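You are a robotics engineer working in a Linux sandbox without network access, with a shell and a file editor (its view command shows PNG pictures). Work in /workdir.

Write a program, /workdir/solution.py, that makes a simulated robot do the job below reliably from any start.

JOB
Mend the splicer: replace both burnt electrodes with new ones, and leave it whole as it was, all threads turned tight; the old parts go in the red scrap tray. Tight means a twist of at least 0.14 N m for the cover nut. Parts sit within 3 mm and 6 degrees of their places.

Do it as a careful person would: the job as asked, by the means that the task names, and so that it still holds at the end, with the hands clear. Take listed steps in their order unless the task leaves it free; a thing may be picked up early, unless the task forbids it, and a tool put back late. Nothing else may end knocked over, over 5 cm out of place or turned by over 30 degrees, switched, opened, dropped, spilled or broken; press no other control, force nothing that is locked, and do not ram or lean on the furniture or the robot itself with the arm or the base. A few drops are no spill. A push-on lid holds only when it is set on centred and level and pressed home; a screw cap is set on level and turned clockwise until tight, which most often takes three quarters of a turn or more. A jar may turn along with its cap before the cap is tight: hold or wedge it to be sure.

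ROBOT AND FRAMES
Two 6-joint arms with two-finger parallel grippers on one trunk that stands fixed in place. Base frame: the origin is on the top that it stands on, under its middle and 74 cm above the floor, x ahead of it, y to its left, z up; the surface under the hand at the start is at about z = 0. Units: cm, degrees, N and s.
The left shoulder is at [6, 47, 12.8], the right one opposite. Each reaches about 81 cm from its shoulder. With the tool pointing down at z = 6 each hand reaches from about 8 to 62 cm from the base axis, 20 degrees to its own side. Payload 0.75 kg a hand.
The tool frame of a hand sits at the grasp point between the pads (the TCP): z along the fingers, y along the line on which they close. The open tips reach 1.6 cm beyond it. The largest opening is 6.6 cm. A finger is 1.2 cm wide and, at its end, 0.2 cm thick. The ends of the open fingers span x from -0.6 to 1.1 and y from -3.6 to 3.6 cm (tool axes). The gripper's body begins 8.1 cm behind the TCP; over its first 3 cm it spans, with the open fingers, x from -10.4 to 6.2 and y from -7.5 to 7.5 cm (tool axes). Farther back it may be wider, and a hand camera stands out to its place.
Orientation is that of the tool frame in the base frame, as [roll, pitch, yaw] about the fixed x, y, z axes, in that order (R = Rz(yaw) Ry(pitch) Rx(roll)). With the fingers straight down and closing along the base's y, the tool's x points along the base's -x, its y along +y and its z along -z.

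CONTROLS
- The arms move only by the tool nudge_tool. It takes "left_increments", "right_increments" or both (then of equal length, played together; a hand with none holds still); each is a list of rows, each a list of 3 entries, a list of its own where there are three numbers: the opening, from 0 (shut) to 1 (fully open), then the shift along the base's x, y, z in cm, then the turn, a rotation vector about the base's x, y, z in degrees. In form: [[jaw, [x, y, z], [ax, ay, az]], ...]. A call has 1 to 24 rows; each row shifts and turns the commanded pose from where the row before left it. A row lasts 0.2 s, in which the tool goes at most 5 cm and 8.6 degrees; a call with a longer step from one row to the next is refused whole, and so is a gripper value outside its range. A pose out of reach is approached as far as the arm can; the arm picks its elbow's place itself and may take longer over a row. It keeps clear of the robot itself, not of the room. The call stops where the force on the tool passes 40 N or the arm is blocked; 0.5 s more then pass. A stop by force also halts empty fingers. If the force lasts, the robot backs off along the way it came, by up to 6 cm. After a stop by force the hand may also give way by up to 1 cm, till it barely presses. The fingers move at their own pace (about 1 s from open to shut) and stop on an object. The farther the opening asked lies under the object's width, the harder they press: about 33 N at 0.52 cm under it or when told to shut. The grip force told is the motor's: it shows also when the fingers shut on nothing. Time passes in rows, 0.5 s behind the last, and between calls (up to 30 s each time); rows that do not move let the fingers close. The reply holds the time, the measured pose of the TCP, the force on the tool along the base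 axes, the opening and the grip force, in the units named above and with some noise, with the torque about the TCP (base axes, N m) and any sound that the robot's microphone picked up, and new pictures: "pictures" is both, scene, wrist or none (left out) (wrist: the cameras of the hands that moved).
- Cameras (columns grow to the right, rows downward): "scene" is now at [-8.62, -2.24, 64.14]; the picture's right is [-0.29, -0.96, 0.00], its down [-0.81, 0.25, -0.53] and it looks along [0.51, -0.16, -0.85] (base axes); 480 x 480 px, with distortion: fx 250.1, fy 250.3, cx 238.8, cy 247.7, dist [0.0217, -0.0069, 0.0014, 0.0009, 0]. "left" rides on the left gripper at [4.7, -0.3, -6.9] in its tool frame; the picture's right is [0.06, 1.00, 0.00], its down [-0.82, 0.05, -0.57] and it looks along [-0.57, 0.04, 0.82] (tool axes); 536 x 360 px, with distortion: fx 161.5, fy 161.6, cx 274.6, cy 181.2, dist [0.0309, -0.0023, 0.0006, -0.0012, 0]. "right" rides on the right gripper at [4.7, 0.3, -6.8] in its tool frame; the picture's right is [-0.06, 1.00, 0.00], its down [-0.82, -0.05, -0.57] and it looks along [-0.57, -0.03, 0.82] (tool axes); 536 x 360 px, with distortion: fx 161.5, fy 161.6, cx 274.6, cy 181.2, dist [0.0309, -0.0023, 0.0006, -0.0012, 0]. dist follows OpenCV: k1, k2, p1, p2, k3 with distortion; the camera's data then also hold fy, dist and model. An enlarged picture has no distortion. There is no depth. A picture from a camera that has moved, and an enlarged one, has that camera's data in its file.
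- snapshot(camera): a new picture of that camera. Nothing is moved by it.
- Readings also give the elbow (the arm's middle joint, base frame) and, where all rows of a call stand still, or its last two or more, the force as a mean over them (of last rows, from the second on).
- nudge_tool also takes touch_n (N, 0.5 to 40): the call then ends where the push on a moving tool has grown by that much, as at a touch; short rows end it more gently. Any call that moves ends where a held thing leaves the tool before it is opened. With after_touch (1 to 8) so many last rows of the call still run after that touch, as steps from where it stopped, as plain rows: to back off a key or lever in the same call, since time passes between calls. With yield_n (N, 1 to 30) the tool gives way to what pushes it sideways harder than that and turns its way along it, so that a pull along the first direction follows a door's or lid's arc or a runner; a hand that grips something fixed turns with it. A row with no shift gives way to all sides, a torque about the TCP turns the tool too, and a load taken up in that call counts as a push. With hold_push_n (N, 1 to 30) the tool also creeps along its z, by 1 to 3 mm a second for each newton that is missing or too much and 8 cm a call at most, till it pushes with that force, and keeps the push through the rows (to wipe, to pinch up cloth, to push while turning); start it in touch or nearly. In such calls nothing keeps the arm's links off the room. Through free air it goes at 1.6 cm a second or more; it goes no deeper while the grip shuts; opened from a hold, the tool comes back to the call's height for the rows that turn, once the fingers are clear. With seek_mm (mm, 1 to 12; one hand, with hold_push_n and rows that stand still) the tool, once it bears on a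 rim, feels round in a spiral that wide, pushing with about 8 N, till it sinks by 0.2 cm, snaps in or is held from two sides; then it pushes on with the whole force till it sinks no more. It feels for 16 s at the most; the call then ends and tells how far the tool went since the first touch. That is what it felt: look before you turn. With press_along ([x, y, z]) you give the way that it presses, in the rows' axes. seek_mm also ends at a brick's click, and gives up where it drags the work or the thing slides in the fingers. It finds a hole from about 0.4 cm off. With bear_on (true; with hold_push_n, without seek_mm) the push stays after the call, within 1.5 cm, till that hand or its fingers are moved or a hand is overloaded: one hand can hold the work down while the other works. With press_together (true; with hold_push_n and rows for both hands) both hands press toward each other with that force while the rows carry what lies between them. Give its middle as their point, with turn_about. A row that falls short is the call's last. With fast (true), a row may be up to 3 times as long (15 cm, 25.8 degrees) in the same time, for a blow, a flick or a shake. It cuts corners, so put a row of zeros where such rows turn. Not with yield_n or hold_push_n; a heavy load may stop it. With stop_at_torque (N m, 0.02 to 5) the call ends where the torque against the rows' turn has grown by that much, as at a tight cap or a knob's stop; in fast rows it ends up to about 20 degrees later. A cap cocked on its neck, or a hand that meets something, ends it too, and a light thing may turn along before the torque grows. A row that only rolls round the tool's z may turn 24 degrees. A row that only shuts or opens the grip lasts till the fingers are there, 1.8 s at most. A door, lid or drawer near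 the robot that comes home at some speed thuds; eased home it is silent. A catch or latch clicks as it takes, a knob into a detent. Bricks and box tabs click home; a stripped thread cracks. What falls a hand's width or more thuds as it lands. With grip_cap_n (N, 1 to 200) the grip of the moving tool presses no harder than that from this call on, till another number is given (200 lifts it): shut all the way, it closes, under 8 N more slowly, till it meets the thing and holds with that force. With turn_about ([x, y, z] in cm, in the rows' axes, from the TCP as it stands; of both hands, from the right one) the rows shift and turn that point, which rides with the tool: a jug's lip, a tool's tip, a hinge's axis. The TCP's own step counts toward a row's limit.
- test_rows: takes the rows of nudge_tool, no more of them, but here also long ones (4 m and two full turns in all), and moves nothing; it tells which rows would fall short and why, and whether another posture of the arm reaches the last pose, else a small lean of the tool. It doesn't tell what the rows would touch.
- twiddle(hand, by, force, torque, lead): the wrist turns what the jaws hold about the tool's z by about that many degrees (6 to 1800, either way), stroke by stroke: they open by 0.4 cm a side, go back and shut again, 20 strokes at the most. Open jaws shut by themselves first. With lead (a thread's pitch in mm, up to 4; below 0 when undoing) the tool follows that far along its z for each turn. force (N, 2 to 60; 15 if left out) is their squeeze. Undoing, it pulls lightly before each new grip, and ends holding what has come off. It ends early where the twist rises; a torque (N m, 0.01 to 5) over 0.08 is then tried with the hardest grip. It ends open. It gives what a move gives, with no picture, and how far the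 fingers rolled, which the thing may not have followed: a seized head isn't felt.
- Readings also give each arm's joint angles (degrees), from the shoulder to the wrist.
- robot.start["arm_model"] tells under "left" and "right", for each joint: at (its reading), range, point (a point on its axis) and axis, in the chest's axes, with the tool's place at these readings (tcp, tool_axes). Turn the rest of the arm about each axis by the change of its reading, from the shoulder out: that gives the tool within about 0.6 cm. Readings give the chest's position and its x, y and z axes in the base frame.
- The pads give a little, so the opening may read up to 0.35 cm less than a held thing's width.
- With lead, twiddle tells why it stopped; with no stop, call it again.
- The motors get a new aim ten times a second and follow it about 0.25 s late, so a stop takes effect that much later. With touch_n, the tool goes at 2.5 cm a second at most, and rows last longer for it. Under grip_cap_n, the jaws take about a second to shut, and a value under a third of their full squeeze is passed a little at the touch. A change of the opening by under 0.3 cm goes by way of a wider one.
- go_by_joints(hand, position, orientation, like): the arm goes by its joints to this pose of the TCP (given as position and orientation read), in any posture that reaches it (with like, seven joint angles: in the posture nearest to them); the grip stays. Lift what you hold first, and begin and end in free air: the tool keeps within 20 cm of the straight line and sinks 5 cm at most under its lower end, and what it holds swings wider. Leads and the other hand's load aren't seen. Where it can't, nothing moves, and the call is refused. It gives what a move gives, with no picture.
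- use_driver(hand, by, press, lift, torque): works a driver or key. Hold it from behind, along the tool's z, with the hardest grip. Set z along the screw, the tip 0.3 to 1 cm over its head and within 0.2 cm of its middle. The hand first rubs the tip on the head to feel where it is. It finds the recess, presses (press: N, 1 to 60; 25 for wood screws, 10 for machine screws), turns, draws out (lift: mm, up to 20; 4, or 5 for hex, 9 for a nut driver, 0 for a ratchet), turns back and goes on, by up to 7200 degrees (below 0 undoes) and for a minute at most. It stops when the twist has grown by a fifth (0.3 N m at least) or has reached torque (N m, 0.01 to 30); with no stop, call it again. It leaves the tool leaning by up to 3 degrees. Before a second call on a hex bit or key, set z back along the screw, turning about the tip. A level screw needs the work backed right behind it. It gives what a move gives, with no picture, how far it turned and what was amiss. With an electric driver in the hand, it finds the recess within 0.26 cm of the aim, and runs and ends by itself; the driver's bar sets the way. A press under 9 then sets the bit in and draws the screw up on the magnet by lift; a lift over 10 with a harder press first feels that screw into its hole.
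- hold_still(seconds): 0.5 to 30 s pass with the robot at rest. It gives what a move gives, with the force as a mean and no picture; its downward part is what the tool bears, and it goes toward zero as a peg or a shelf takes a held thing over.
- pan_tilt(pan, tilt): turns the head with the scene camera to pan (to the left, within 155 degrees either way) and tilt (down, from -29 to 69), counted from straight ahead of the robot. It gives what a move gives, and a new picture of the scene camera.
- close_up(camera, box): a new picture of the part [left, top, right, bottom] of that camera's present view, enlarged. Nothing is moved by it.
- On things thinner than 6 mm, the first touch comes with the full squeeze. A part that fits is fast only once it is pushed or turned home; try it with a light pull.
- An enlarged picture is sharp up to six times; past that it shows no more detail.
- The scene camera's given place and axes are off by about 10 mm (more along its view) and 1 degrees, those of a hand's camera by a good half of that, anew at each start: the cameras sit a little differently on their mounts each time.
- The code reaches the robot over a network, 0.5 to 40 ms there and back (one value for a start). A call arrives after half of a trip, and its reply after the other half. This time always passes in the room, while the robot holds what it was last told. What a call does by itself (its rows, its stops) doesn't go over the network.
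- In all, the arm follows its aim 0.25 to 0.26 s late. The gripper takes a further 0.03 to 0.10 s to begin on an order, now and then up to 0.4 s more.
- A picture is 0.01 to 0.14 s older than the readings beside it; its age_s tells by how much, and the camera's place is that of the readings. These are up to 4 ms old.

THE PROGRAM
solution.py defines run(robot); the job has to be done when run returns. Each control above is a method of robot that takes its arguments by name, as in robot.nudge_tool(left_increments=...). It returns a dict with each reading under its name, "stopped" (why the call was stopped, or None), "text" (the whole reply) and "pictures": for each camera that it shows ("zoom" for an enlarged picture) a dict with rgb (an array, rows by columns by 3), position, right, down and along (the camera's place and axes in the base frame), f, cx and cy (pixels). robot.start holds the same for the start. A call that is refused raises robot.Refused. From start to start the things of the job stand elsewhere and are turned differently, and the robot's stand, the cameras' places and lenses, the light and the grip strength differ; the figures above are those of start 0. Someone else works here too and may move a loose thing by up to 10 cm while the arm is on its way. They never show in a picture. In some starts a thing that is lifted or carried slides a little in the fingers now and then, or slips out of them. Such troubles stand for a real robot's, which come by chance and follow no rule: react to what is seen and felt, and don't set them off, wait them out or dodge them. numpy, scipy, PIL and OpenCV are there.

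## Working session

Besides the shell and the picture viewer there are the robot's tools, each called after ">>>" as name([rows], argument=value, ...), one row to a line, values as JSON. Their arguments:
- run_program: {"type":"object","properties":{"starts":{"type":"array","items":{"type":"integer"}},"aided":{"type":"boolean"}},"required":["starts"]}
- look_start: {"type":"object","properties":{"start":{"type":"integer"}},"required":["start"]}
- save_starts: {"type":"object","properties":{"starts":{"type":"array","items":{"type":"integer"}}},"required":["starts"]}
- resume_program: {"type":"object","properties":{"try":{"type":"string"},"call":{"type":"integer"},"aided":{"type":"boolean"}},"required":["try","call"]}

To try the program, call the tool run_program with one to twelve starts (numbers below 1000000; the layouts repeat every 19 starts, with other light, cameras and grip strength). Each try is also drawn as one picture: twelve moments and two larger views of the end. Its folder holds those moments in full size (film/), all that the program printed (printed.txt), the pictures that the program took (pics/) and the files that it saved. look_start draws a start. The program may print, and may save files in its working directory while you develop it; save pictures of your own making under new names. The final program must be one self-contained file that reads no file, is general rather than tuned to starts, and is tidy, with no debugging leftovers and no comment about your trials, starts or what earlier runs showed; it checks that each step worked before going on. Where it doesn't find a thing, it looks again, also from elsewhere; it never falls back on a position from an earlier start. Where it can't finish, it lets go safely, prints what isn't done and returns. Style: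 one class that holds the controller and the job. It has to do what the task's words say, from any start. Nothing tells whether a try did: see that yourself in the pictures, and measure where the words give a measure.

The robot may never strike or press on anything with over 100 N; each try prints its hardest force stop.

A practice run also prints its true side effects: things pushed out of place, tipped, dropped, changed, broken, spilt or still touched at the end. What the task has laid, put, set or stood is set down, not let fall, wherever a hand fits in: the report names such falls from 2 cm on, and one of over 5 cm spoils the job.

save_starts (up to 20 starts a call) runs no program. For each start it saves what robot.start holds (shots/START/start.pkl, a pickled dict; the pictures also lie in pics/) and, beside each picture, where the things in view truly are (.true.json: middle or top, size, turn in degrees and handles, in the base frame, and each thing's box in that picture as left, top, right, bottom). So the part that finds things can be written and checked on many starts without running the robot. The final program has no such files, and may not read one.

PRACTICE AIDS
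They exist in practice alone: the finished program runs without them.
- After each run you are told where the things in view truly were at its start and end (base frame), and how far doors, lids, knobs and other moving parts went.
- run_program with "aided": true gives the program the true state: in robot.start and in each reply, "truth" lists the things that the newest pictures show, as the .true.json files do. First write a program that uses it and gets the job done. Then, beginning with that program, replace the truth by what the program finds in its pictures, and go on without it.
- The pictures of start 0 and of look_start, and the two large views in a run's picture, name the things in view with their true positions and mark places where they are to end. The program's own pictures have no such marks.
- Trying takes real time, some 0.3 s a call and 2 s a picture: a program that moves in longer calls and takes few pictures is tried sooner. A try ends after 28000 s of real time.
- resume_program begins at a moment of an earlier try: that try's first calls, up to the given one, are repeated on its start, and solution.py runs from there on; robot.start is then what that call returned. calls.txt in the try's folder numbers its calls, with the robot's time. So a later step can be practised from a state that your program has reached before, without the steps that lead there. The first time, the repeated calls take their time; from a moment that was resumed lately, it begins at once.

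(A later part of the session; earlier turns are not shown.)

```bash
cd /workdir && sed -n 1,430p src/d_job.py
```

```text
# ---------------------------------------------------------------- the controller and the job

HOVER, NEAR = 5.0, 1.6
LOST, ROUGH, FINE = (2.0, 1.5, 4.0, 5.0), (1.0, 0.4, 0.8, 4.0), (0.2, 0.2, 0.7, 1.5)
FALLEN = (0.5, 0.5, 8.0, 8.0)
CONFIRMED = 0.5
TRIES = 14
EMPTY = 0.5
WIGGLE = ((0, 0), (1, 0), (-1, 0), (0, 1), (0, -1), (2, 0), (-2, 0), (0, 2), (0, -2))
NO_LOAD = np.zeros((0, 3))
Setback = RuntimeError  # raised where a step did not work out


class SplicerRepair:
    def __init__(self, robot):
        self.robot = robot
        self.snapped = True
        self.arms = [make_arm('left', 1, robot.start), make_arm('right', -1, robot.start)]
        self.absorb(robot.start)
        for arm in self.arms:
            self.synchronise(arm)
        self.splicer, self.tray, self.holder, self.leaflet = make_splicer(), make_tray(), make_holder(), make_leaflet()
        self.hood, self.bridge = make_hood(), make_bridge()
        sides = (('first', 1), ('second', -1))
        self.nuts = [make_nut(f'{which} cover nut', side) for which, side in sides]
        self.covers = [make_cover(f'{which} electrode cover', side) for which, side in sides]
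        self.burnt = [make_electrode(f'{which} burnt electrode', side, BROWN, SOOT) for which, side in sides]
        self.new = [make_electrode(f'{which} new electrode', side, WHITE, WHITE) for which, side in sides]
        fitted = [self.hood, self.bridge, *self.nuts, *self.covers, *self.burnt]
        for item in fitted:
            item.on, item.T = self.splicer, item.seat
        self.things = [self.leaflet, self.splicer, self.tray, self.holder, *self.new, *fitted]
        self.mast = make_mast()
        self.head = self.table = None
        self.head_error = np.zeros(3)

    # ------------------------------------------------------------ moving an arm

    def listen(self, reply):
        """Notes whether the hood was last heard to snap in or to pop off."""
        heard = str(reply.get('heard'))
        if 'snap' in heard or 'pop' in heard:
            self.snapped = heard.rfind('snap') > heard.rfind('pop')
        return reply

    def absorb(self, reply):
        for arm in self.arms:
            R = Rot.from_euler('xyz', reply[arm.name + '_orientation'], degrees=True).as_matrix()
            read = pose(reply[arm.name + '_position'], R)
            arm.q, arm.T = inverse(arm, read), leaned(arm, read)
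            arm.width, arm.twist = reply[arm.name + '_gripper_width'], reply[arm.name + '_torque'][2]
        return self.listen(reply)

    def synchronise(self, arm):
        """Gives the arm an absolute aim at the place where it rests, so that the aim is known from here on."""
        aim = arm.q + dead_band(arm, arm.q)[0]
        T = forward(arm, aim)[0]
        try:
            self.absorb(self.robot.go_by_joints(
                hand=arm.name, position=T[:3, 3].tolist(),
                orientation=Rot.from_matrix(T[:3, :3]).as_euler('xyz', degrees=True).tolist(),
                like=np.insert(np.degrees(arm.q) * arm.signs, 2, 0).tolist()))
            arm.aim = aim
        except self.robot.Refused:
            arm.aim = arm.q

    def send(self, arm, aims, **options):
        """Sends the arm through these aims (joint angles). False if a twist stopped it, as was asked for."""
        rows = as_rows(arm, aims)
        for first in range(0, len(rows), 24):
            reply = self.absorb(self.robot.nudge_tool(**{arm.name + '_increments': rows[first:first + 24]}, **options))
            if reply['stopped']:
                self.synchronise(arm)
                if 'stop_at_torque' in options and 'torque' in reply['stopped']:
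                    return False
                raise Setback(f'the {arm.name} arm was stopped: {reply["stopped"]}')
        arm.aim = aims[-1]
        return True

    def follow(self, arm, path, gain=0.45):
        """Moves through these joint angles, with each joint's aim a dead band ahead of it. The true aim drifts from
        the one that is reckoned, so this share of what is missing at the end is put down to that."""
        path = np.vstack([arm.q, path])
        sides = np.sign(np.diff(path, axis=0)) * (np.ptp(path, axis=0) > np.radians(0.04))
        bands = [dead_band(arm, q) for q in path]
        self.send(arm, [q + middle + side * half
                        for q, (middle, half), side in zip(path, bands, np.vstack([0.8 * sides[0], sides]))])
        if np.linalg.norm(forward(arm, path[-1])[0][:3, 3] - arm.T[:3, 3]) > 1.2:
            self.synchronise(arm)
            raise Setback(f'the {arm.name} hand did not get to where it was sent')
        arm.aim = arm.aim - gain * (path[-1] - arm.q)

    def line(self, arm, goal, step=1.5, gain=0.45):
        d = gap(arm.T, goal)
        n = int(max(np.linalg.norm(d[:3]) / step, np.degrees(np.linalg.norm(d[3:])) / 6)) + 1
        path = solve(arm, blend(arm.T, goal, np.arange(1, n + 1) / n))
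        if not (np.abs(path - LIMITS.mean(0)) < np.ptp(LIMITS, axis=0) / 2 + np.radians(2)).all():
            raise Setback(f'a place is out of the {arm.name} arm\'s reach')
        self.follow(arm, path, gain)

    def relax(self, arm):
        """Sets each joint's aim to the middle of its dead band, where it neither pushes nor creeps."""
        self.send(arm, [arm.q + dead_band(arm, arm.q)[0]])

    def roll(self, arm, angle, rate=22.0, **options):
        """Turns the hand alone to this angle of its last joint, by rate degrees a row."""
        goal = np.r_[arm.aim[:5], np.radians(angle)]
        n = int(np.degrees(abs(goal[5] - arm.aim[5])) / rate) + 1
        return self.send(arm, np.linspace(arm.aim, goal, n + 1)[1:], **options)

    def settle(self, arm, goal, point=TIPS, within=0.07, height=0.13):
        """Brings a point that rides with the tool to where it lies when the tool is at the goal."""
        for attempt in range(12):
            error = apply(goal, point) - apply(arm.T, point)
            turned = np.degrees(np.linalg.norm(gap(arm.T, goal)[3:]))
            if max(np.hypot(*error[:2]) / within, abs(error[2]) / height, turned / 0.8) < 1 + max(attempt - 4, 0) / 4:
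                return
            self.line(arm, goal)
        raise Setback(f'the {arm.name} hand does not come to its place')

    def lower(self, arm, goal, step=0.4):
        """Goes to the goal in short stages and stops where the tool lags behind; how far it is then left short."""
        start, way = arm.T, goal[:3, 3] - arm.T[:3, 3]
        n = int(np.linalg.norm(way) / step) + 1
        way /= np.linalg.norm(way)
        for stage in blend(start, goal, np.arange(1, n + 1) / n):
            self.line(arm, stage, 0.25, 0.25)
            if (stage[:3, 3] - arm.T[:3, 3]) @ way > 0.25:
                break
        self.relax(arm)
        return (goal[:3, 3] - arm.T[:3, 3]) @ way

    def open(self, arm, width):
        if abs(arm.jaw * FULL_OPENING - width) > 0.01:
            arm.jaw = width / FULL_OPENING
            self.send(arm, [arm.aim])

    def shut(self, arm, item, grasp):
        self.relax(arm)
        arm.jaw = 0.0
        self.send(arm, [arm.aim], grip_cap_n=item.squeeze)
        if abs(arm.width + 0.09 - grasp.width) > (0.55 if grasp.cost else 0.2):
            raise Setback(f'the fingers did not get hold of the {item.name}')

    # ------------------------------------------------------------ planning

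    def load_of(self, arm):
        return next((item for item in self.things if item.on is arm), None)

    def known(self):
        return [item for item in self.things if item.T is not None and (item.on is None or item.on.T is not None)]

    def seated(self, item):
        """Whether a part sits on its guides in the splicer, and does not merely lie on the deck."""
        return item.on is self.splicer and apart(item.T, item.seat) < 0.45 and upright(item.T) \
            and item.T[2, 3] < item.seat[2, 3] + item.entry + 0.3

    def fallen(self, item):
        return not self.seated(item) if item.on is self.splicer else not upright(where(item))

    def detail(self, *spared):
        """The solids of the splicer and of what is on it."""
        return [s for item in self.known() if self.splicer in (item, item.on) and item not in spared
                for s in placed(item.model, where(item))]

    def obstacles(self, *spared):
        """The solids to keep clear of. Sparing the splicer spares what sits in it."""
        return self.mast + [s for item in self.known() if item not in spared and item.on not in self.arms
                            and not (item.on is self.splicer and item.on in spared)
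                            for s in placed(item.bulk, where(item))]

    def cost(self, arm, T, width, load, solids):
        """How awkward and how cramped these tool poses are, and the way down to them; infinite where they fail."""
        cost = strain(arm, T)
        able = np.isfinite(cost)
        if able.any():
            room = np.minimum(*(clearance(arm, solve(arm, backed(T[able], height)), width, load, solids)
                                for height in (0, HOVER)))
            cost[able] += np.where(room > 0, (3 - room).clip(0) ** 2, np.inf)
        return cost

    def route(self, arm, goal):
        """A low joint path to the goal that keeps well clear of all things; None if there is none."""
        item, end, solids = self.load_of(arm), solve(arm, goal), self.obstacles()
        load = apply(item.T, wireframe(item.bulk, 2.0)) if item else NO_LOAD
        best, lowest = None, np.inf
        for height in (0, 14, 18, 22, 26, 30, 34):
            for most in (60, 44, 32):
                path = joint_path([arm.q, *raised(arm, arm.q, height, most),
                                   *raised(arm, end, height, most)[::-1], end])
                room = clearance(arm, path, arm.width, load, solids)
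                cost = ((4 - room).clip(0) ** 2).sum() + 0.05 * len(path) + 0.05 * height
                if room.min() > min(room[0], room[-1], 0.3) - 0.3 and cost < lowest:
                    best, lowest = path, cost
                if room.min() > min(room[0], room[-1], 4) - 0.1:
                    return best
        return best

    def travel(self, arm, goal):
        """Takes one arm to a goal in free air, with the other out of the way at its home."""
        self.make_way(arm)
        path = self.route(arm, goal)
        if path is None or not reachable(path[-1]):
            raise Setback(f'there is no free way for the {arm.name} arm')
        self.follow(arm, path[1:])

    def make_way(self, arm=None):
        for other in self.arms:
            if other is not arm and np.linalg.norm(other.T[:3, 3] - other.home[:3, 3]) > 2:
                path = self.route(other, other.home)
                if path is None:
                    raise Setback(f'there is no free way home for the {other.name} arm')
                self.follow(other, path[1:])

    def can_approach(self, arm, goal):
        """Whether there is a way to the goal on which the arm also keeps clear of the robot itself."""
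        self.make_way(arm)
        path = self.route(arm, backed(goal, HOVER))
        if path is None:
            return False
        aims = np.vstack([path[np.linspace(0, len(path) - 1, 14).astype(int)[1:]], solve(arm, backed(goal, -0.3))])
        rows = as_rows(arm, aims, (50, 120, 120))
        return 'fall short' not in self.robot.test_rows(**{arm.name + '_increments': rows})['text']

    def places(self, item, carrier):
        """Where a part may be put, in the frame of what carries it: its seat, the tray's floor or the free mat."""
        if carrier is self.splicer:
            return item.seat[None]
        if carrier is self.tray:
            x, y, yaw = np.transpose(list(product(np.linspace(-3, 3, 5), (-1.3, 0, 1.3), range(0, 360, 30))))
            places = at(x, y, carrier.floor, yaw)
            corners = places[:, :2, :3] @ item.corners.T + places[:, :2, 3:]
            return places[(np.abs(corners).max(2) < (4.4, 3.0)).all(1)]
        spots = self.table.places[::3, ::3][self.table.room[::3, ::3] > item.radius + 2.5]
        spots = spots[distance(spots + [0, 0, 0.2], self.obstacles(item)) > item.radius + 5]
        x, y, _ = np.repeat(spots, 4, 0).T
        return at(x, y, 0, np.tile([0, 90, 180, 270], len(spots)))

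    def put_costs(self, arm, item, grasp, carrier, places):
        T = where(carrier) @ places @ grasp.held
        cost = self.cost(arm, T, grasp.opening, apply(inv(grasp.held), wireframe(item.bulk, 2.0)),
                         self.obstacles(item, carrier))
        if carrier is None:
            reach, _ = polar(arm, T[:, :3, 3])
            cost += ((26 - reach).clip(0) / 3) ** 2 + np.linalg.norm(T[:, :2, 3] - self.splicer.T[:2, 3], axis=1) / 15
        return cost

    def picks(self, item, grasps):
        """The arms and grasps by which a part can be taken up, or is held, each with its cost."""
        if item.on in self.arms:
            return [(0.0, item.on, grasp(inv(item.T), item.on.width, min(item.on.width + 1.3, FULL_OPENING)))]
        if not grasps:
            return []
        T, solids = where(item) @ np.array([grasp.T for grasp in grasps]), self.obstacles(item, item.on)
        opening = max(grasp.opening for grasp in grasps)
        return [(cost + grasp.cost, arm, grasp) for arm in self.arms
                for cost, grasp in zip(self.cost(arm, T, opening, NO_LOAD, solids), grasps) if cost < np.inf]

    def carries(self, item, grasps, carrier, places, onward=0.0):
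        """The ways to take a part to one of the places with one of the grasps."""
        options = [(cost + extra, arm, grasp, stance) for cost, arm, grasp in self.picks(item, grasps)
                   for extra, stance in stances(item, grasp.held)]
        if carrier is self.splicer:
            options = [(cost, arm, grasp, stance) for cost, arm, grasp, stance in options
                       if upright(stance) and upright(grasp.held @ pose(R=DOWN))]
        ways = []
        for cost, arm, grasp, stance in sorted(options, key=lambda option: option[0])[:30]:
            costs = cost + onward + self.put_costs(arm, item, grasp, carrier, places @ stance)
            if np.min(costs, initial=np.inf) < np.inf:
                ways.append(NS(cost=costs.min(), arm=arm, grasp=grasp, carrier=carrier,
                               place=places[costs.argmin()] @ stance))
        return sorted(ways, key=lambda way: way.cost)

    def ways(self, item, carrier):
        """The ways to take a part to its goal, or to a spot on the mat from which it can get there; best first."""
        grasps, places = [] if self.fallen(item) else item.grasps, self.places(item, carrier)
        ways = self.carries(item, grasps, carrier, places)
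        yield from (way for way in ways if way.cost < 10)
        ways = [way for way in ways if way.cost >= 10]
        spots = self.places(item, None)
        onward = np.zeros(len(spots)) if carrier is None else np.min([
            self.put_costs(arm, item, grasp, None, spots) + self.put_costs(arm, item, grasp, carrier, places).min()
            for arm in self.arms for grasp in item.grasps], axis=0)
        if item.on not in self.arms and not self.seated(item):
            grasps = grasps + makeshifts(item, self.detail(item) if item.on is self.splicer else [])
        best = np.argsort(onward)[:None if carrier is None else 500]
        ways += self.carries(item, grasps, None, spots[best], onward[best] + 2)
        yield from sorted(ways, key=lambda way: way.cost)

    def plan(self, item, carrier):
        for way in self.ways(item, carrier):
            if item.on is way.arm or self.can_approach(way.arm, where(item) @ way.grasp.T):
                return way
        raise Setback(f'there is no way to take the {item.name} to its place')

    # ------------------------------------------------------------ looking

    def look(self, arm, point=None, zoom=2.0):
        """An enlarged picture round a point, from a hand's camera or (arm None) from the head's."""
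        lens = arm.lens if arm else self.head
        if arm:
            lens.T = arm.T @ arm.eye
        half = lens.size / 2 / zoom
        middle = np.clip(pixels(lens, apply(arm.T, (0.3, 0, 6)) if point is None else point), half, lens.size - half)
        reply = self.listen(self.robot.close_up(camera=arm.name if arm else 'scene',
                                                box=np.r_[middle - half, middle + half].astype(int).tolist()))
        view = make_view(reply['pictures']['zoom'])
        view.T = lens.T
        if arm:
            view.fingers = placed(fingers(arm.width), arm.T)
        return view

    def match(self, view, item, prior, spread, loose=None):
        """Fits a thing along with all that sits on it, but for the part that may be loose."""
        riders = [other for other in self.things if other.on is item and other is not loose]
        model = item.model + [s for other in riders for s in placed(other.model, other.T)]
        others = [s for other in self.known() if other not in (item, self.tray, self.leaflet, *riders)
                  and apart(where(other), prior) < other.radius + item.radius + 4
                  for s in placed(other.model, where(other))]
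        backdrop = RED if self.carrier_at(item, prior[:3, 3]) is self.tray else MAT
        return fit(view, model, prior, others + view.fingers, spread, item.cue.patch, backdrop)

    def track(self, view, item, spread, loose=None):
        """Updates a thing's pose from a picture; False if the picture does not confirm it."""
        result = self.match(view, item, where(item), spread, loose)
        if result.quality > CONFIRMED:
            item.T = inv(where(item.on)) @ result.T
        return result.quality > CONFIRMED

    def carrier_at(self, item, place):
        """What a part at this place rests on; None for the table."""
        if item.seat is not None and place[2] > DECK_HEIGHT - 2:
            return self.splicer
        for carrier in (self.holder, self.tray):
            if carrier.T is not None and item.radius < 3 and \
                    distance(np.array([*place[:2], carrier.T[2, 3] + 0.3]), placed(carrier.bulk, carrier.T)) < 0:
                return carrier
        return None

    def on_table(self, view, item, cue, centre, half):
        """The places on the table over which a picture may show a thing's patch, the likeliest first."""
        places = blobs(view, cue, np.array([*centre[:2], cue.patch[2] - item.corners[:, 2].min()]), half)
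        cells = np.round(places[:, :2] - self.table.places[0, 0, :2]).astype(int).clip(0, len(self.table.top) - 1)
        places = places[self.table.top[cells[:, 0], cells[:, 1]]]
        screens = [(other.bulk, inv(view.T) @ other.T) for other in (self.leaflet, self.splicer)
                   if other is not item and other.T is not None]
        places = places[np.isinf(cast(screens, rays(view, pixels(view, places)))[0])]
        return places * [1, 1, 0]

    def on_deck(self, arm, item):
        """The places on the splicer's deck on which a part may have come to lie, the likeliest first."""
        view = self.look(arm, self.splicer.T[:3, 3], 2.0 if arm else 4.0)
        self.track(view, self.splicer, ROUGH, item)
        known, height = self.detail(item), item.cue.patch[2]
        places = blobs(view, item.cue, apply(self.splicer.T, (0, 0, height + 0.5)), 10, known)[:8]
        directions = rays(view, pixels(view, places))
        depth = cast([(known, inv(view.T))], directions)[0].clip(0, 200)
        directions = directions @ view.T[:3, :3].T
        floors = (view.T[2, 3] + depth * directions[:, 2]).clip(self.splicer.T[2, 3])
        places = view.T[:3, 3] + directions * ((floors + height - view.T[2, 3]) / directions[:, 2])[:, None]
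        return np.vstack([apply(self.splicer.T @ item.seat, item.cue.patch), places]) - [0, 0, height]

    def candidates(self, arm, view, item, cue, centre, half):
        """The places round the centre at which a thing may stand, the likeliest first."""
        places = self.on_table(view, item, cue, centre, half)
        ranks = np.arange(len(places))
        if item.T is not None:
            last = apply(where(item), cue.patch) * [1, 1, 0]
            if item.seat is not None and np.linalg.norm((last - self.splicer.T[:3, 3])[:2]) < 14:
                more = self.on_deck(arm, item)
            else:
                more = last[None]
            places, ranks = np.vstack([places, more]), np.r_[ranks, 1.5 + np.arange(len(more))]
            ranks = ranks + np.linalg.norm((places - last)[:, :2], axis=1).clip(0, 14)
        places = places[np.argsort(ranks)[:16]]
        if item in self.new and self.holder.T is not None:
            grid = list(product(np.linspace(-3.6, 3.6, 7), np.linspace(-3, 3, 6), [0]))
            places = np.vstack([places, apply(self.holder.T, grid)])
        return places[np.linalg.norm(places[:, :2] - centre[:2], axis=1) < half]

    def taken(self, item, place):
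        """Whether another thing of the same kind is known to be at this place."""
        return any(other is not item and other.cue.size == item.cue.size
                   and np.linalg.norm(place - where(other)[:3, 3]) < 1.3 for other in self.known())

    def guesses(self, item, cue, place):
        """The poses in which a thing may lie at a place; only one that was seen before may have fallen over."""
        carrier = self.carrier_at(item, place)
        floor = carrier.T[2, 3] + carrier.floor if carrier in (self.holder, self.tray) else place[2]
        for rest in item.rests[:1 if item.T is None else None]:
            stance, span = standing(item, rest), item.turns if rest[2, 2] > 0.99 else 360
            patch = cue.patch if rest[2, 2] > 0.99 else apply(stance, item.corners).mean(0)
            for yaw in sorted(np.arange(-span / 2, span / 2, 30), key=abs) or [0]:
                yield at(*place[:2], floor, yaw + (0 if item.T is None else heading(where(item)))) \
                    @ at(*-patch[:2]) @ stance

    def find(self, arm, item, centre, half, spread=(0.4, 0.3, 0.8, 12.0)):
        """Searches round the centre for a thing, with a hand's camera or the head's; False if it is not seen."""
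        wide, view, found = self.look(arm, centre, 1.0), None, []
        cue = self.hood.cue if self.hood.on is item else item.cue
        for place in self.candidates(arm, wide, item, cue, centre, half):
            if self.taken(item, place):
                continue
            if view is None or np.abs(pixels(view, place) / view.size - 0.5).max() > 0.18:
                width = wide.f * item.radius / np.linalg.norm(place - wide.T[:3, 3])
                view = self.look(arm, place, np.clip(wide.size[1] / (3.5 * width), 1.0, 2.5 if arm else 6.0))
            doubts = (0.6, 0.6, 14.0, 12.0) if place[2] > 5 else (spread[0] + cue.size / 12, *spread[1:])
            results = [self.match(view, item, prior, doubts) for prior in self.guesses(item, cue, place)]
            found += [result for result in results if not self.taken(item, result.T[:3, 3])
                      and result.quality > (0.76 if item in self.new + self.burnt else 0.6)]
            if any(result.quality > 0.85 for result in found):
                break
        if found:
            T = max(found, key=evidence).T
            item.on = self.carrier_at(item, T[:3, 3])
            item.T = inv(where(item.on)) @ T
        return bool(found)

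    def vantage(self, arm, point, side=None):
        """A pose in free air from which a hand's camera sees the point, at best from this side; None if there is
        none."""
        back, yaw = (grid.ravel() for grid in np.meshgrid([4, 9, 14, 20, 27], np.arange(0, 360, 20)))
        T = tips(point[0] - back * np.cos(np.radians(yaw)), point[1] - back * np.sin(np.radians(yaw)),
                 point[2] + 3 + back / 4, yaw)
        cost = self.cost(arm, T, FULL_OPENING, NO_LOAD, self.obstacles()) + back / 2
        cost += 0 if side is None else 4 * np.cos(np.radians(yaw - side))
        return backed(T[cost.argmin()], HOVER) if cost.min() < np.inf else None

    def search(self, item):
        """Looks for a thing with the head's camera, and then with the hands' from one place after another."""
```

```bash
cd /workdir && sed -n 430,850p src/d_job.py
```

```text
        """Looks for a thing with the head's camera, and then with the hands' from one place after another."""
        self.make_way()
        if self.find(None, item, self.table.middle, 75) and item.on is not self.splicer and not self.fallen(item):
            return
        last = self.table.middle if item.T is None else where(item)[:3, 3]
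        points = self.table.places[10::20, 10::20][self.table.top[10::20, 10::20]]
        points = sorted(points, key=lambda point: np.linalg.norm(point - last))[:10]
        for point, side in [(last + [0, 0, 1], side) for side in (None, 0, 120, 240)] + \
                [(point + [0, 0, 12], None) for point in points]:
            for arm in sorted(self.arms, key=lambda arm: polar(arm, point)[0]):
                goal = self.vantage(arm, point, side)
                if goal is not None and self.route(arm, goal) is not None:
                    self.open(arm, FULL_OPENING)
                    self.travel(arm, goal)
                    if self.find(arm, item, point, 18):
                        return
                    break
        raise Setback(f'the {item.name} is nowhere to be seen')

    def survey(self, things):
        """Charts the table with the head's camera, and notes where it shows these things."""
        self.make_way()
        self.head = make_view(self.listen(self.robot.pan_tilt(pan=0, tilt=69))['pictures']['scene'])
        self.head.T[:3, 3] -= self.head_error
        view = self.look(None, np.zeros(3), 1.0)
        mat, places = chart(view, mat_mask(view), np.array([10.0, 0.0, 0.0]), 70, 1.0)
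        top = hull_of(mat > 0.5)
        self.table = NS(places=places, top=top, middle=places[top].mean(0),
                        room=cv2.distanceTransform(np.uint8(mat > 0.3), cv2.DIST_L2, 5))
        self.leaflet.T = silhouette_fit(view, self.leaflet.model, paper_mask(view, places[top]),
                                        places[::8, ::8][top[::8, ::8]])
        for item in things:
            self.find(None, item, *((self.table.middle, 75) if item.T is None else (where(item)[:3, 3], 14)))

    def observe(self, arm, item, spread):
        """Updates the pose of a thing before the hand, and of what it sits on. If it is not where it was, the hand's
        camera searches round that place. Returns the picture."""
        view = self.look(arm)
        root = self.splicer if self.seated(item) else item
        for other in (self.tray, self.holder, self.splicer):
            if spread is ROUGH and other is not root and other.T is not None and apart(other.T, where(item)) < 10:
                self.track(view, other, ROUGH, item)
        loose = None if spread is ROUGH or item is self.hood else item
        if not self.track(view, root, FALLEN if self.fallen(root) else spread, loose) \
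                and not (spread is ROUGH and self.find(arm, root, where(root)[:3, 3], 13)):
            raise Setback(f'the {root.name} is not where it was')
        if root is self.splicer:
            self.level(arm, view)
        if root is not item and not self.track(view, item, (0.25, 0.2, 1.5, 3.0)):
            raise Setback(f'the {item.name} is not seen in the splicer')
        return view

    def level(self, arm, view):
        """Corrects the hand's lean by the splicer's tilt as this view showed it, since the splicer stands level."""
        change = np.cross(self.splicer.T[:3, 2], [0, 0, 1])
        correction = pose(arm.T[:3, 3], turn(change)) @ pose(-arm.T[:3, 3])
        arm.lean = arm.lean + about(2, -polar(arm, arm.T[:3, 3])[1]) @ change
        arm.T, view.T, self.splicer.T = correction @ arm.T, correction @ view.T, correction @ self.splicer.T
        view.fingers = placed(fingers(arm.width), arm.T)

    def calibrate_eye(self, arm):
        """Finds where a hand's camera truly sits, by the fingers in its picture."""
        for width in (4.4, 3.0, 5.4):
            self.open(arm, width)
            view = self.look(arm, apply(arm.T, TIPS), 2.6)
            view.T = arm.eye
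            rough = max((fit(view, fingers(width), pose(depth * view.T[:3, 2]), [], (0.45, 0.45, 0.4, 0.4), TIPS, GREY)
                         for depth in (-1.5, 0, 1.5)), key=merit)
            result = fit(view, fingers(width), pose(apply(rough.T, TIPS) - TIPS), [], (0.2, 0.2, 0.4, 0.4), TIPS, GREY)
            if result.quality > 0.75:
                arm.eye = inv(result.T) @ arm.eye
                return
        raise Setback(f'the {arm.name} camera does not show its fingers')

    def calibrate_lean(self, arm):
        """Finds how a hand truly leans, by a look at the splicer, if it can get near that."""
        top = apply(self.splicer.T, self.hood.cue.patch)
        goal = self.vantage(arm, top - [0, 0, 1.5])
        if goal is None:
            return
        self.open(arm, FULL_OPENING)
        self.travel(arm, goal)
        if not self.find(arm, self.splicer, top, 14, LOST):
            raise Setback(f'the {arm.name} camera does not show the splicer')
        for spread in ((0.5, 0.5, 3.0, 2.0), (0.3, 0.3, 1.5, 1.0)):
            view = self.look(arm, apply(self.splicer.T, (0, 0, 2)), 1.5)
            self.track(view, self.splicer, spread)
            self.level(arm, view)

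    # ------------------------------------------------------------ picking and putting

    def pick(self, way, item):
        """Takes a part up; False if it has moved so far that another way may be better."""
        arm, grasp, before = way.arm, way.grasp, where(item)
        self.open(arm, grasp.opening)
        self.travel(arm, backed(before @ grasp.T, HOVER))
        self.observe(arm, item, ROUGH)
        if apart(before, where(item)) > 2.5 or np.degrees(np.linalg.norm(gap(before, where(item))[3:])) > 14:
            return False
        self.line(arm, backed(steadied(item, where(item)) @ grasp.T, NEAR))
        self.observe(arm, item, FINE)
        lying, seated = steadied(item, where(item)), self.seated(item)
        self.settle(arm, backed(lying @ grasp.T, NEAR - 0.3), within=0.12, height=0.3)
        short = self.lower(arm, lying @ grasp.T, 0.5)
        if short > 0.45:
            raise Setback(f'the fingers met something on their way to the {item.name}')
        if seated and item in self.nuts:
            self.unscrew(arm, item)
            item.T = pose(apply(inv(arm.T), where(item)[:3, 3]), inv(grasp.T)[:3, :3])
        else:
            self.settle(arm, backed(lying @ grasp.T, short if short > 0.2 else 0), within=0.1)
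            self.shut(arm, item, grasp)
            item.T = inv(arm.T) @ lying @ grasp.T @ inv(grasp.held)
        rise, item.on = item.entry + 0.3 if item.on is self.splicer else 0.0, arm
        self.snapped &= item is not self.hood
        if rise:
            self.line(arm, at(z=rise) @ arm.T, 0.3)
        self.line(arm, backed(arm.T, HOVER - rise), 0.8)
        self.check_grip(arm, item)
        return True

    def check_grip(self, arm, item):
        if arm.width < EMPTY:
            raise Setback(f'the {item.name} slid out of the fingers')

    def check_hold(self, arm, view, item):
        """Updates how a part lies in the fingers, where it may have slid or swung round; False if it has swung."""
        self.check_grip(arm, item)
        before = where(item)
        found = [self.match(view, item, before, (0.2, 0.25, 2.0 if item.turns else 0.7, 2.0))]
        if found[0].quality < 0.88:
            for swing, slide in product((0, -20, 20, -45, 45, -70, 70, -90, 90), (0, -0.5, 0.5)):
                change = moved(np.eye(4), TIPS - [0, 0, 0.3], np.array([0, 0, slide, 0, np.radians(swing), 0]))
                found.append(self.match(view, item, arm.T @ change @ item.T, (0.3, 0.3, 8.0, 6.0) if swing else (
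                    0.3, 0.3, 2.0 if item.turns else 0.7, 6.0)))
                found[-1].doubt += 25 if swing else 8
        best = max(found, key=merit)
        if best.quality < CONFIRMED:
            raise Setback(f'the {item.name} is not seen in the fingers')
        item.T = inv(arm.T) @ best.T
        return angle(before[2, :3], best.T[2, :3]) < 6

    def put(self, way, item):
        """Sets a part down and lets go of it; False if it is not yet as it should be."""
        arm, carrier = way.arm, way.carrier

        def above(height):
            return at(z=height) @ where(carrier) @ way.place @ inv(item.T)

        if not (self.seat if carrier is self.splicer else self.set_down)(way, item, above):
            return False
        self.open(arm, min(max(way.grasp.opening, arm.width + 1.0), FULL_OPENING))
        self.line(arm, backed(arm.T, NEAR), 0.5)
        if carrier is self.splicer and item is not self.hood:
            self.observe(arm, item, FINE)
        self.line(arm, backed(arm.T, HOVER - NEAR))
        if carrier is not self.splicer:
            if not upright(way.place):
                self.find(arm, item, where(item)[:3, 3], 5)
            self.observe(arm, item, ROUGH)
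            return item.on is carrier
        off = gap(item.seat, item.T)
        return self.snapped if item is self.hood else np.hypot(*off[:2]) < 0.26 and abs(off[2]) < 0.22 and (
            not item.turns or np.degrees(np.linalg.norm(off[3:])) < 4.5)

    def set_down(self, way, item, above):
        """Lowers a part till it bears on the mat or the tray's floor; False if the way has to be planned anew."""
        arm, carrier = way.arm, way.carrier
        self.travel(arm, backed(above(0), HOVER))
        before = where(carrier)
        view = self.observe(arm, carrier, ROUGH) if carrier else self.look(arm)
        if not self.check_hold(arm, view, item) or apart(before, where(carrier)) > 2.5:
            return False
        if carrier:
            carrier.T = levelled(carrier.T)
            self.line(arm, above(3.0))
        self.line(arm, above(1.2))
        short = self.lower(arm, above(-1.2))
        self.check_grip(arm, item)
        if not 0.1 < short < 2.2:
            raise Setback(f'the {item.name} did not come to rest at the right height')
        item.on, item.T = carrier, inv(where(carrier)) @ steadied(item, where(item))
        return True

    def seat(self, way, item, above):
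        """Fits a part into its seat; False if the way has to be planned anew."""
        arm = way.arm
        self.travel(arm, above(4.5))
        before = self.splicer.T
        if item in self.nuts:
            self.roll(arm, self.sweep(arm, item)[0])
            way.place = at(*item.seat[:3, 3], heading(inv(self.splicer.T) @ where(item)))
        view = self.look(arm) if item is self.hood else self.observe(arm, self.splicer, ROUGH)
        if not self.check_hold(arm, view, item) or apart(before, self.splicer.T) > 2.5:
            return False
        self.line(arm, above(item.entry + 0.6))
        view = self.look(arm)
        if not self.check_hold(arm, view, item):
            self.line(arm, backed(arm.T, 3.0))
            return False
        if item is not self.hood and not self.track(view, self.splicer, FINE):
            raise Setback('the splicer is not where it was')
        self.settle(arm, above(item.entry + 0.3), item.T[:3, 3], 0.06, 0.2)
        rest = THREAD_LENGTH if item in self.nuts else 0.0
        short = self.lower(arm, above(rest - 0.7), 0.32) - 0.7
        for x, y in WIGGLE[1:]:
            if short < 0.17:
                break
            aside = pose(self.splicer.T[:3, :3] @ [0.12 * x, 0.12 * y, 0])
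            self.line(arm, aside @ above(rest + short - 0.25), 0.1, 0)
            if where(item)[2, 3] < (self.splicer.T @ way.place)[2, 3] + rest + short - 0.1:
                self.lower(arm, above(rest - 0.7), 0.32)
            short = (inv(self.splicer.T @ way.place) @ where(item))[2, 3] - rest
        self.check_grip(arm, item)
        if item is self.hood and short < 0.6:
            self.press_home(arm)
        elif not -0.5 < short < 0.17:
            raise Setback(f'the {item.name} does not go into its seat')
        else:
            self.relax(arm)
        if item in self.nuts:
            self.tighten(arm, item)
        item.on, item.T = self.splicer, item.seat
        return True

    def press_home(self, arm):
        """Presses the hood down, and feels about until it snaps in. The push stays on while the fingers let go."""
        rest = arm.T
        for x, y in WIGGLE:
            self.line(arm, pose(self.splicer.T[:3, :3] @ [0.2 * x, 0.2 * y, -0.9]) @ rest, 0.3, 0)
            if self.snapped:
                return

    def sight_deck(self, way):
        """Measures the splicer from where the hand will set the hood on it, since the hood will hide it then."""
        self.open(way.arm, FULL_OPENING)
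        for spread, height in ((ROUGH, HOVER), (FINE, 0.0)):
            self.travel(way.arm, backed(self.splicer.T @ way.place @ way.grasp.T, height + NEAR))
            self.observe(way.arm, self.splicer, spread)

    # ------------------------------------------------------------ the nuts

    def sweep(self, arm, nut):
        """The angles between which the hand can roll freely where it is."""
        angles = np.arange(-150, 151, 15)
        q = np.c_[np.tile(arm.q[:5], (len(angles), 1)), np.radians(angles)]
        free = clearance(arm, q, nut.grasps[0].opening, NO_LOAD, self.obstacles(self.splicer)) > 0
        now = np.degrees(arm.q[5])
        return (max([-150, *(angles[~free & (angles < now)] + 15)]), min([150, *(angles[~free & (angles > now)] - 15)]))

    def regrip(self, arm, nut, roll):
        """Lets go of a nut, rolls the hand to this angle and grips the nut again, right on its axis."""
        grasp = nut.grasps[0]
        self.relax(arm)
        self.open(arm, grasp.opening)
        self.roll(arm, roll)
        self.observe(arm, self.splicer, FINE)
        axis = apply(self.splicer.T, nut.T[:3, 3])
        self.settle(arm, at(*axis, heading(arm.T) + 180) @ grasp.T, (0, 0, TIPS[2]))
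        self.shut(arm, nut, grasp)

    def comes_off(self, arm):
        """Pulls lightly at what the hand holds; how far that lifts it, or 0 if it is fast."""
        self.relax(arm)
        height, reach = arm.T[2, 3], polar(arm, arm.T[:3, 3])[0]
        self.follow(arm, [arm.q - [0, 0.45 / reach, 0, 0, 0, 0]], 0)
        return arm.T[2, 3] - height if arm.T[2, 3] > height + 0.15 else 0.0

    def unscrew(self, arm, nut):
        """Turns a nut until a light pull lifts it."""
        (low, high), (x, y, down) = self.sweep(arm, nut), nut.seat[:3, 3]
        nut.T = at(x, y, np.clip(nut.T[2, 3], down, down + THREAD_LENGTH))
        for _ in range(3600 // max(high - low, 60)):
            self.regrip(arm, nut, high)
            self.roll(arm, low)
            nut.T = at(x, y, min(nut.T[2, 3] + THREAD_PITCH * (high - low) / 360, down + THREAD_LENGTH))
            if nut.T[2, 3] > down + 0.7 * THREAD_LENGTH and (lifted := self.comes_off(arm)):
                nut.T = at(z=lifted) @ nut.T
                return
        raise Setback(f'the {nut.name} does not come off')

    def tighten(self, arm, nut):
        """Turns a nut down until it is tight. The fingers let go of it only once its thread is felt to hold."""
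        (low, high), (x, y, down), turned, idle = self.sweep(arm, nut), nut.seat[:3, 3], 0.0, []
        self.follow(arm, [arm.q + np.radians([0, 0.15, 0, 0, 0, 0])], 0)
        while turned < 3000:
            if np.degrees(arm.q[5]) > high - 5:
                if nut.on is arm and self.comes_off(arm):
                    raise Setback(f'the {nut.name} does not catch its thread')
                nut.on, nut.T = self.splicer, at(x, y, down + max(THREAD_LENGTH - THREAD_PITCH * turned / 360, 0))
                self.regrip(arm, nut, low)
            start = np.degrees(arm.q[5])
            free = self.roll(arm, min(start + 150, high), 6.5, stop_at_torque=0.1)
            turned += np.degrees(arm.q[5]) - start
            friction = np.clip(np.median(idle or [0.05]), 0.02, 0.08)
            if free and arm.twist < friction + 0.06:
                idle.append(arm.twist)
            elif self.snug(arm, friction):
                self.relax(arm)
                if turned > 0.8 * 360 * THREAD_LENGTH / THREAD_PITCH:
                    return
                break
        nut.on, nut.T = self.splicer, at(x, y, down + max(THREAD_LENGTH - THREAD_PITCH * turned / 360, 0))
        raise Setback(f'the {nut.name} jams or does not get tight')

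    def snug(self, arm, friction):
        """Turns on in small steps; True once the twist, less the wrist's own friction, shows that the nut is tight,
        or stays so high that the fingers must be sliding round it."""
        twists = []
        while len(twists) < 12 and arm.aim[5] < LIMITS[1, 5]:
            self.roll(arm, np.degrees(arm.aim[5]) + 2.5)
            twists.append(arm.twist - friction)
            if twists[-1] > 0.2 or sum(twist > 0.17 for twist in twists) > 2:
                return True
        return sum(twist > 0.12 for twist in twists) > 7

    # ------------------------------------------------------------ the job

    def recover(self, item):
        """Draws the hands back after a setback and finds everything on the table anew."""
        for arm in self.arms:
            if item.on is arm and arm.width < EMPTY:
                over_deck = apart(where(item), self.splicer.T) < 7
                item.on, item.T = None, levelled(where(item), DECK_HEIGHT + 1 if over_deck else 0.0)
            if np.linalg.norm(arm.T[:3, 3] - arm.home[:3, 3]) > 2:
                if item.on is not arm and arm.jaw == 0:
                    self.open(arm, min(arm.width + 1.2, FULL_OPENING))
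                if reachable(solve(arm, backed(arm.T, HOVER))):
                    self.line(arm, backed(arm.T, HOVER), 0.8)
        self.survey([other for other in self.known() if other.on in (None, self.holder)
                     and other not in (item, self.leaflet)])
        if item.on not in self.arms:
            self.search(item)

    def move(self, item, carrier):
        """Takes a part into the splicer, into the tray or (carrier None) onto the mat. After a setback a part that
        is still held is first put on the mat, for a new grip."""
        trouble, effort = None, 0
        while effort < TRIES:
            try:
                effort += 1
                if trouble:
                    effort += 3
                    self.recover(item)
                    effort -= 3
                way = self.plan(item, None if trouble and item.on in self.arms else carrier)
                trouble = None
                if item is self.hood and way.carrier is self.splicer and item.on not in (way.arm, self.splicer):
                    self.sight_deck(way)
                if (item.on is way.arm or self.pick(way, item)) and self.put(way, item) and way.carrier is carrier:
                    return
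            except Setback as setback:
                trouble = setback
        raise trouble or Setback(f'the {item.name} does not stay in its place')

    def prepare(self):
        """Clears the head's view, and calibrates the cameras and the hands."""
        for arm in self.arms:
            home = solve(arm, arm.home)
            self.follow(arm, joint_path([arm.q, np.r_[arm.q[0], home[1:5], arm.q[5]], home])[1:])
            self.calibrate_eye(arm)
        self.survey([])
        self.search(self.splicer)
        seen = self.splicer.T
        for arm in sorted(self.arms, key=lambda arm: -polar(arm, seen[:3, 3])[0]):
            self.calibrate_lean(arm)
        error = (seen - self.splicer.T)[:3, 3] * [1, 1, 0]
        self.head_error = error if np.linalg.norm(error) < 4 else np.zeros(3)
        self.survey([self.holder])
        for item in (self.tray, *self.new):
            self.search(item)

    def orient(self):
        """Finds out which way round the splicer stands, now that its inside shows."""
        arm = min(self.arms, key=lambda arm: polar(arm, self.splicer.T[:3, 3])[0])
        self.open(arm, FULL_OPENING)
        goal = self.vantage(arm, apply(self.splicer.T, (0, 0, 3)))
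        self.travel(arm, goal)
        view = self.look(arm, self.splicer.T[:3, 3], 1.5)
        fits = [self.match(view, self.splicer, self.splicer.T @ at(yaw=yaw), ROUGH) for yaw in (0, 180)]
        if merit(fits[1]) > merit(fits[0]):
            self.hood.seat = at(yaw=180)
        self.splicer.T = max(fits, key=merit).T

    def steps(self):
        stages = [('take off', [self.hood], None), ('take off', [self.bridge, *self.nuts, *self.covers], None),
                  ('scrap', self.burnt, self.tray), ('fit', self.new, self.splicer),
                  ('put back', [*self.covers, *self.nuts, self.bridge, self.hood], self.splicer)]
        steps = [(f'{verb} the {item.name}', partial(self.move, item, carrier))
                 for verb, items, carrier in stages for item in items]
        return [('find the things', self.prepare), steps[0], ('look into the splicer', self.orient), *steps[1:]]

    def leave(self):
        """Sets down what a hand still holds and takes the hands home."""
        for arm in self.arms:
            with suppress(Setback, self.robot.Refused):
                if self.load_of(arm):
                    self.move(self.load_of(arm), None)
        with suppress(Setback, self.robot.Refused):
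            self.make_way()

    def run(self):
        steps = self.steps()
        try:
            while steps:
                steps[0][1]()
                steps.pop(0)
        except (Setback, self.robot.Refused) as trouble:
            print(f'Stopped: {trouble}. Not done: {", ".join(name for name, _ in steps)}.')
        self.leave()


def run(robot):
    SplicerRepair(robot).run()
```

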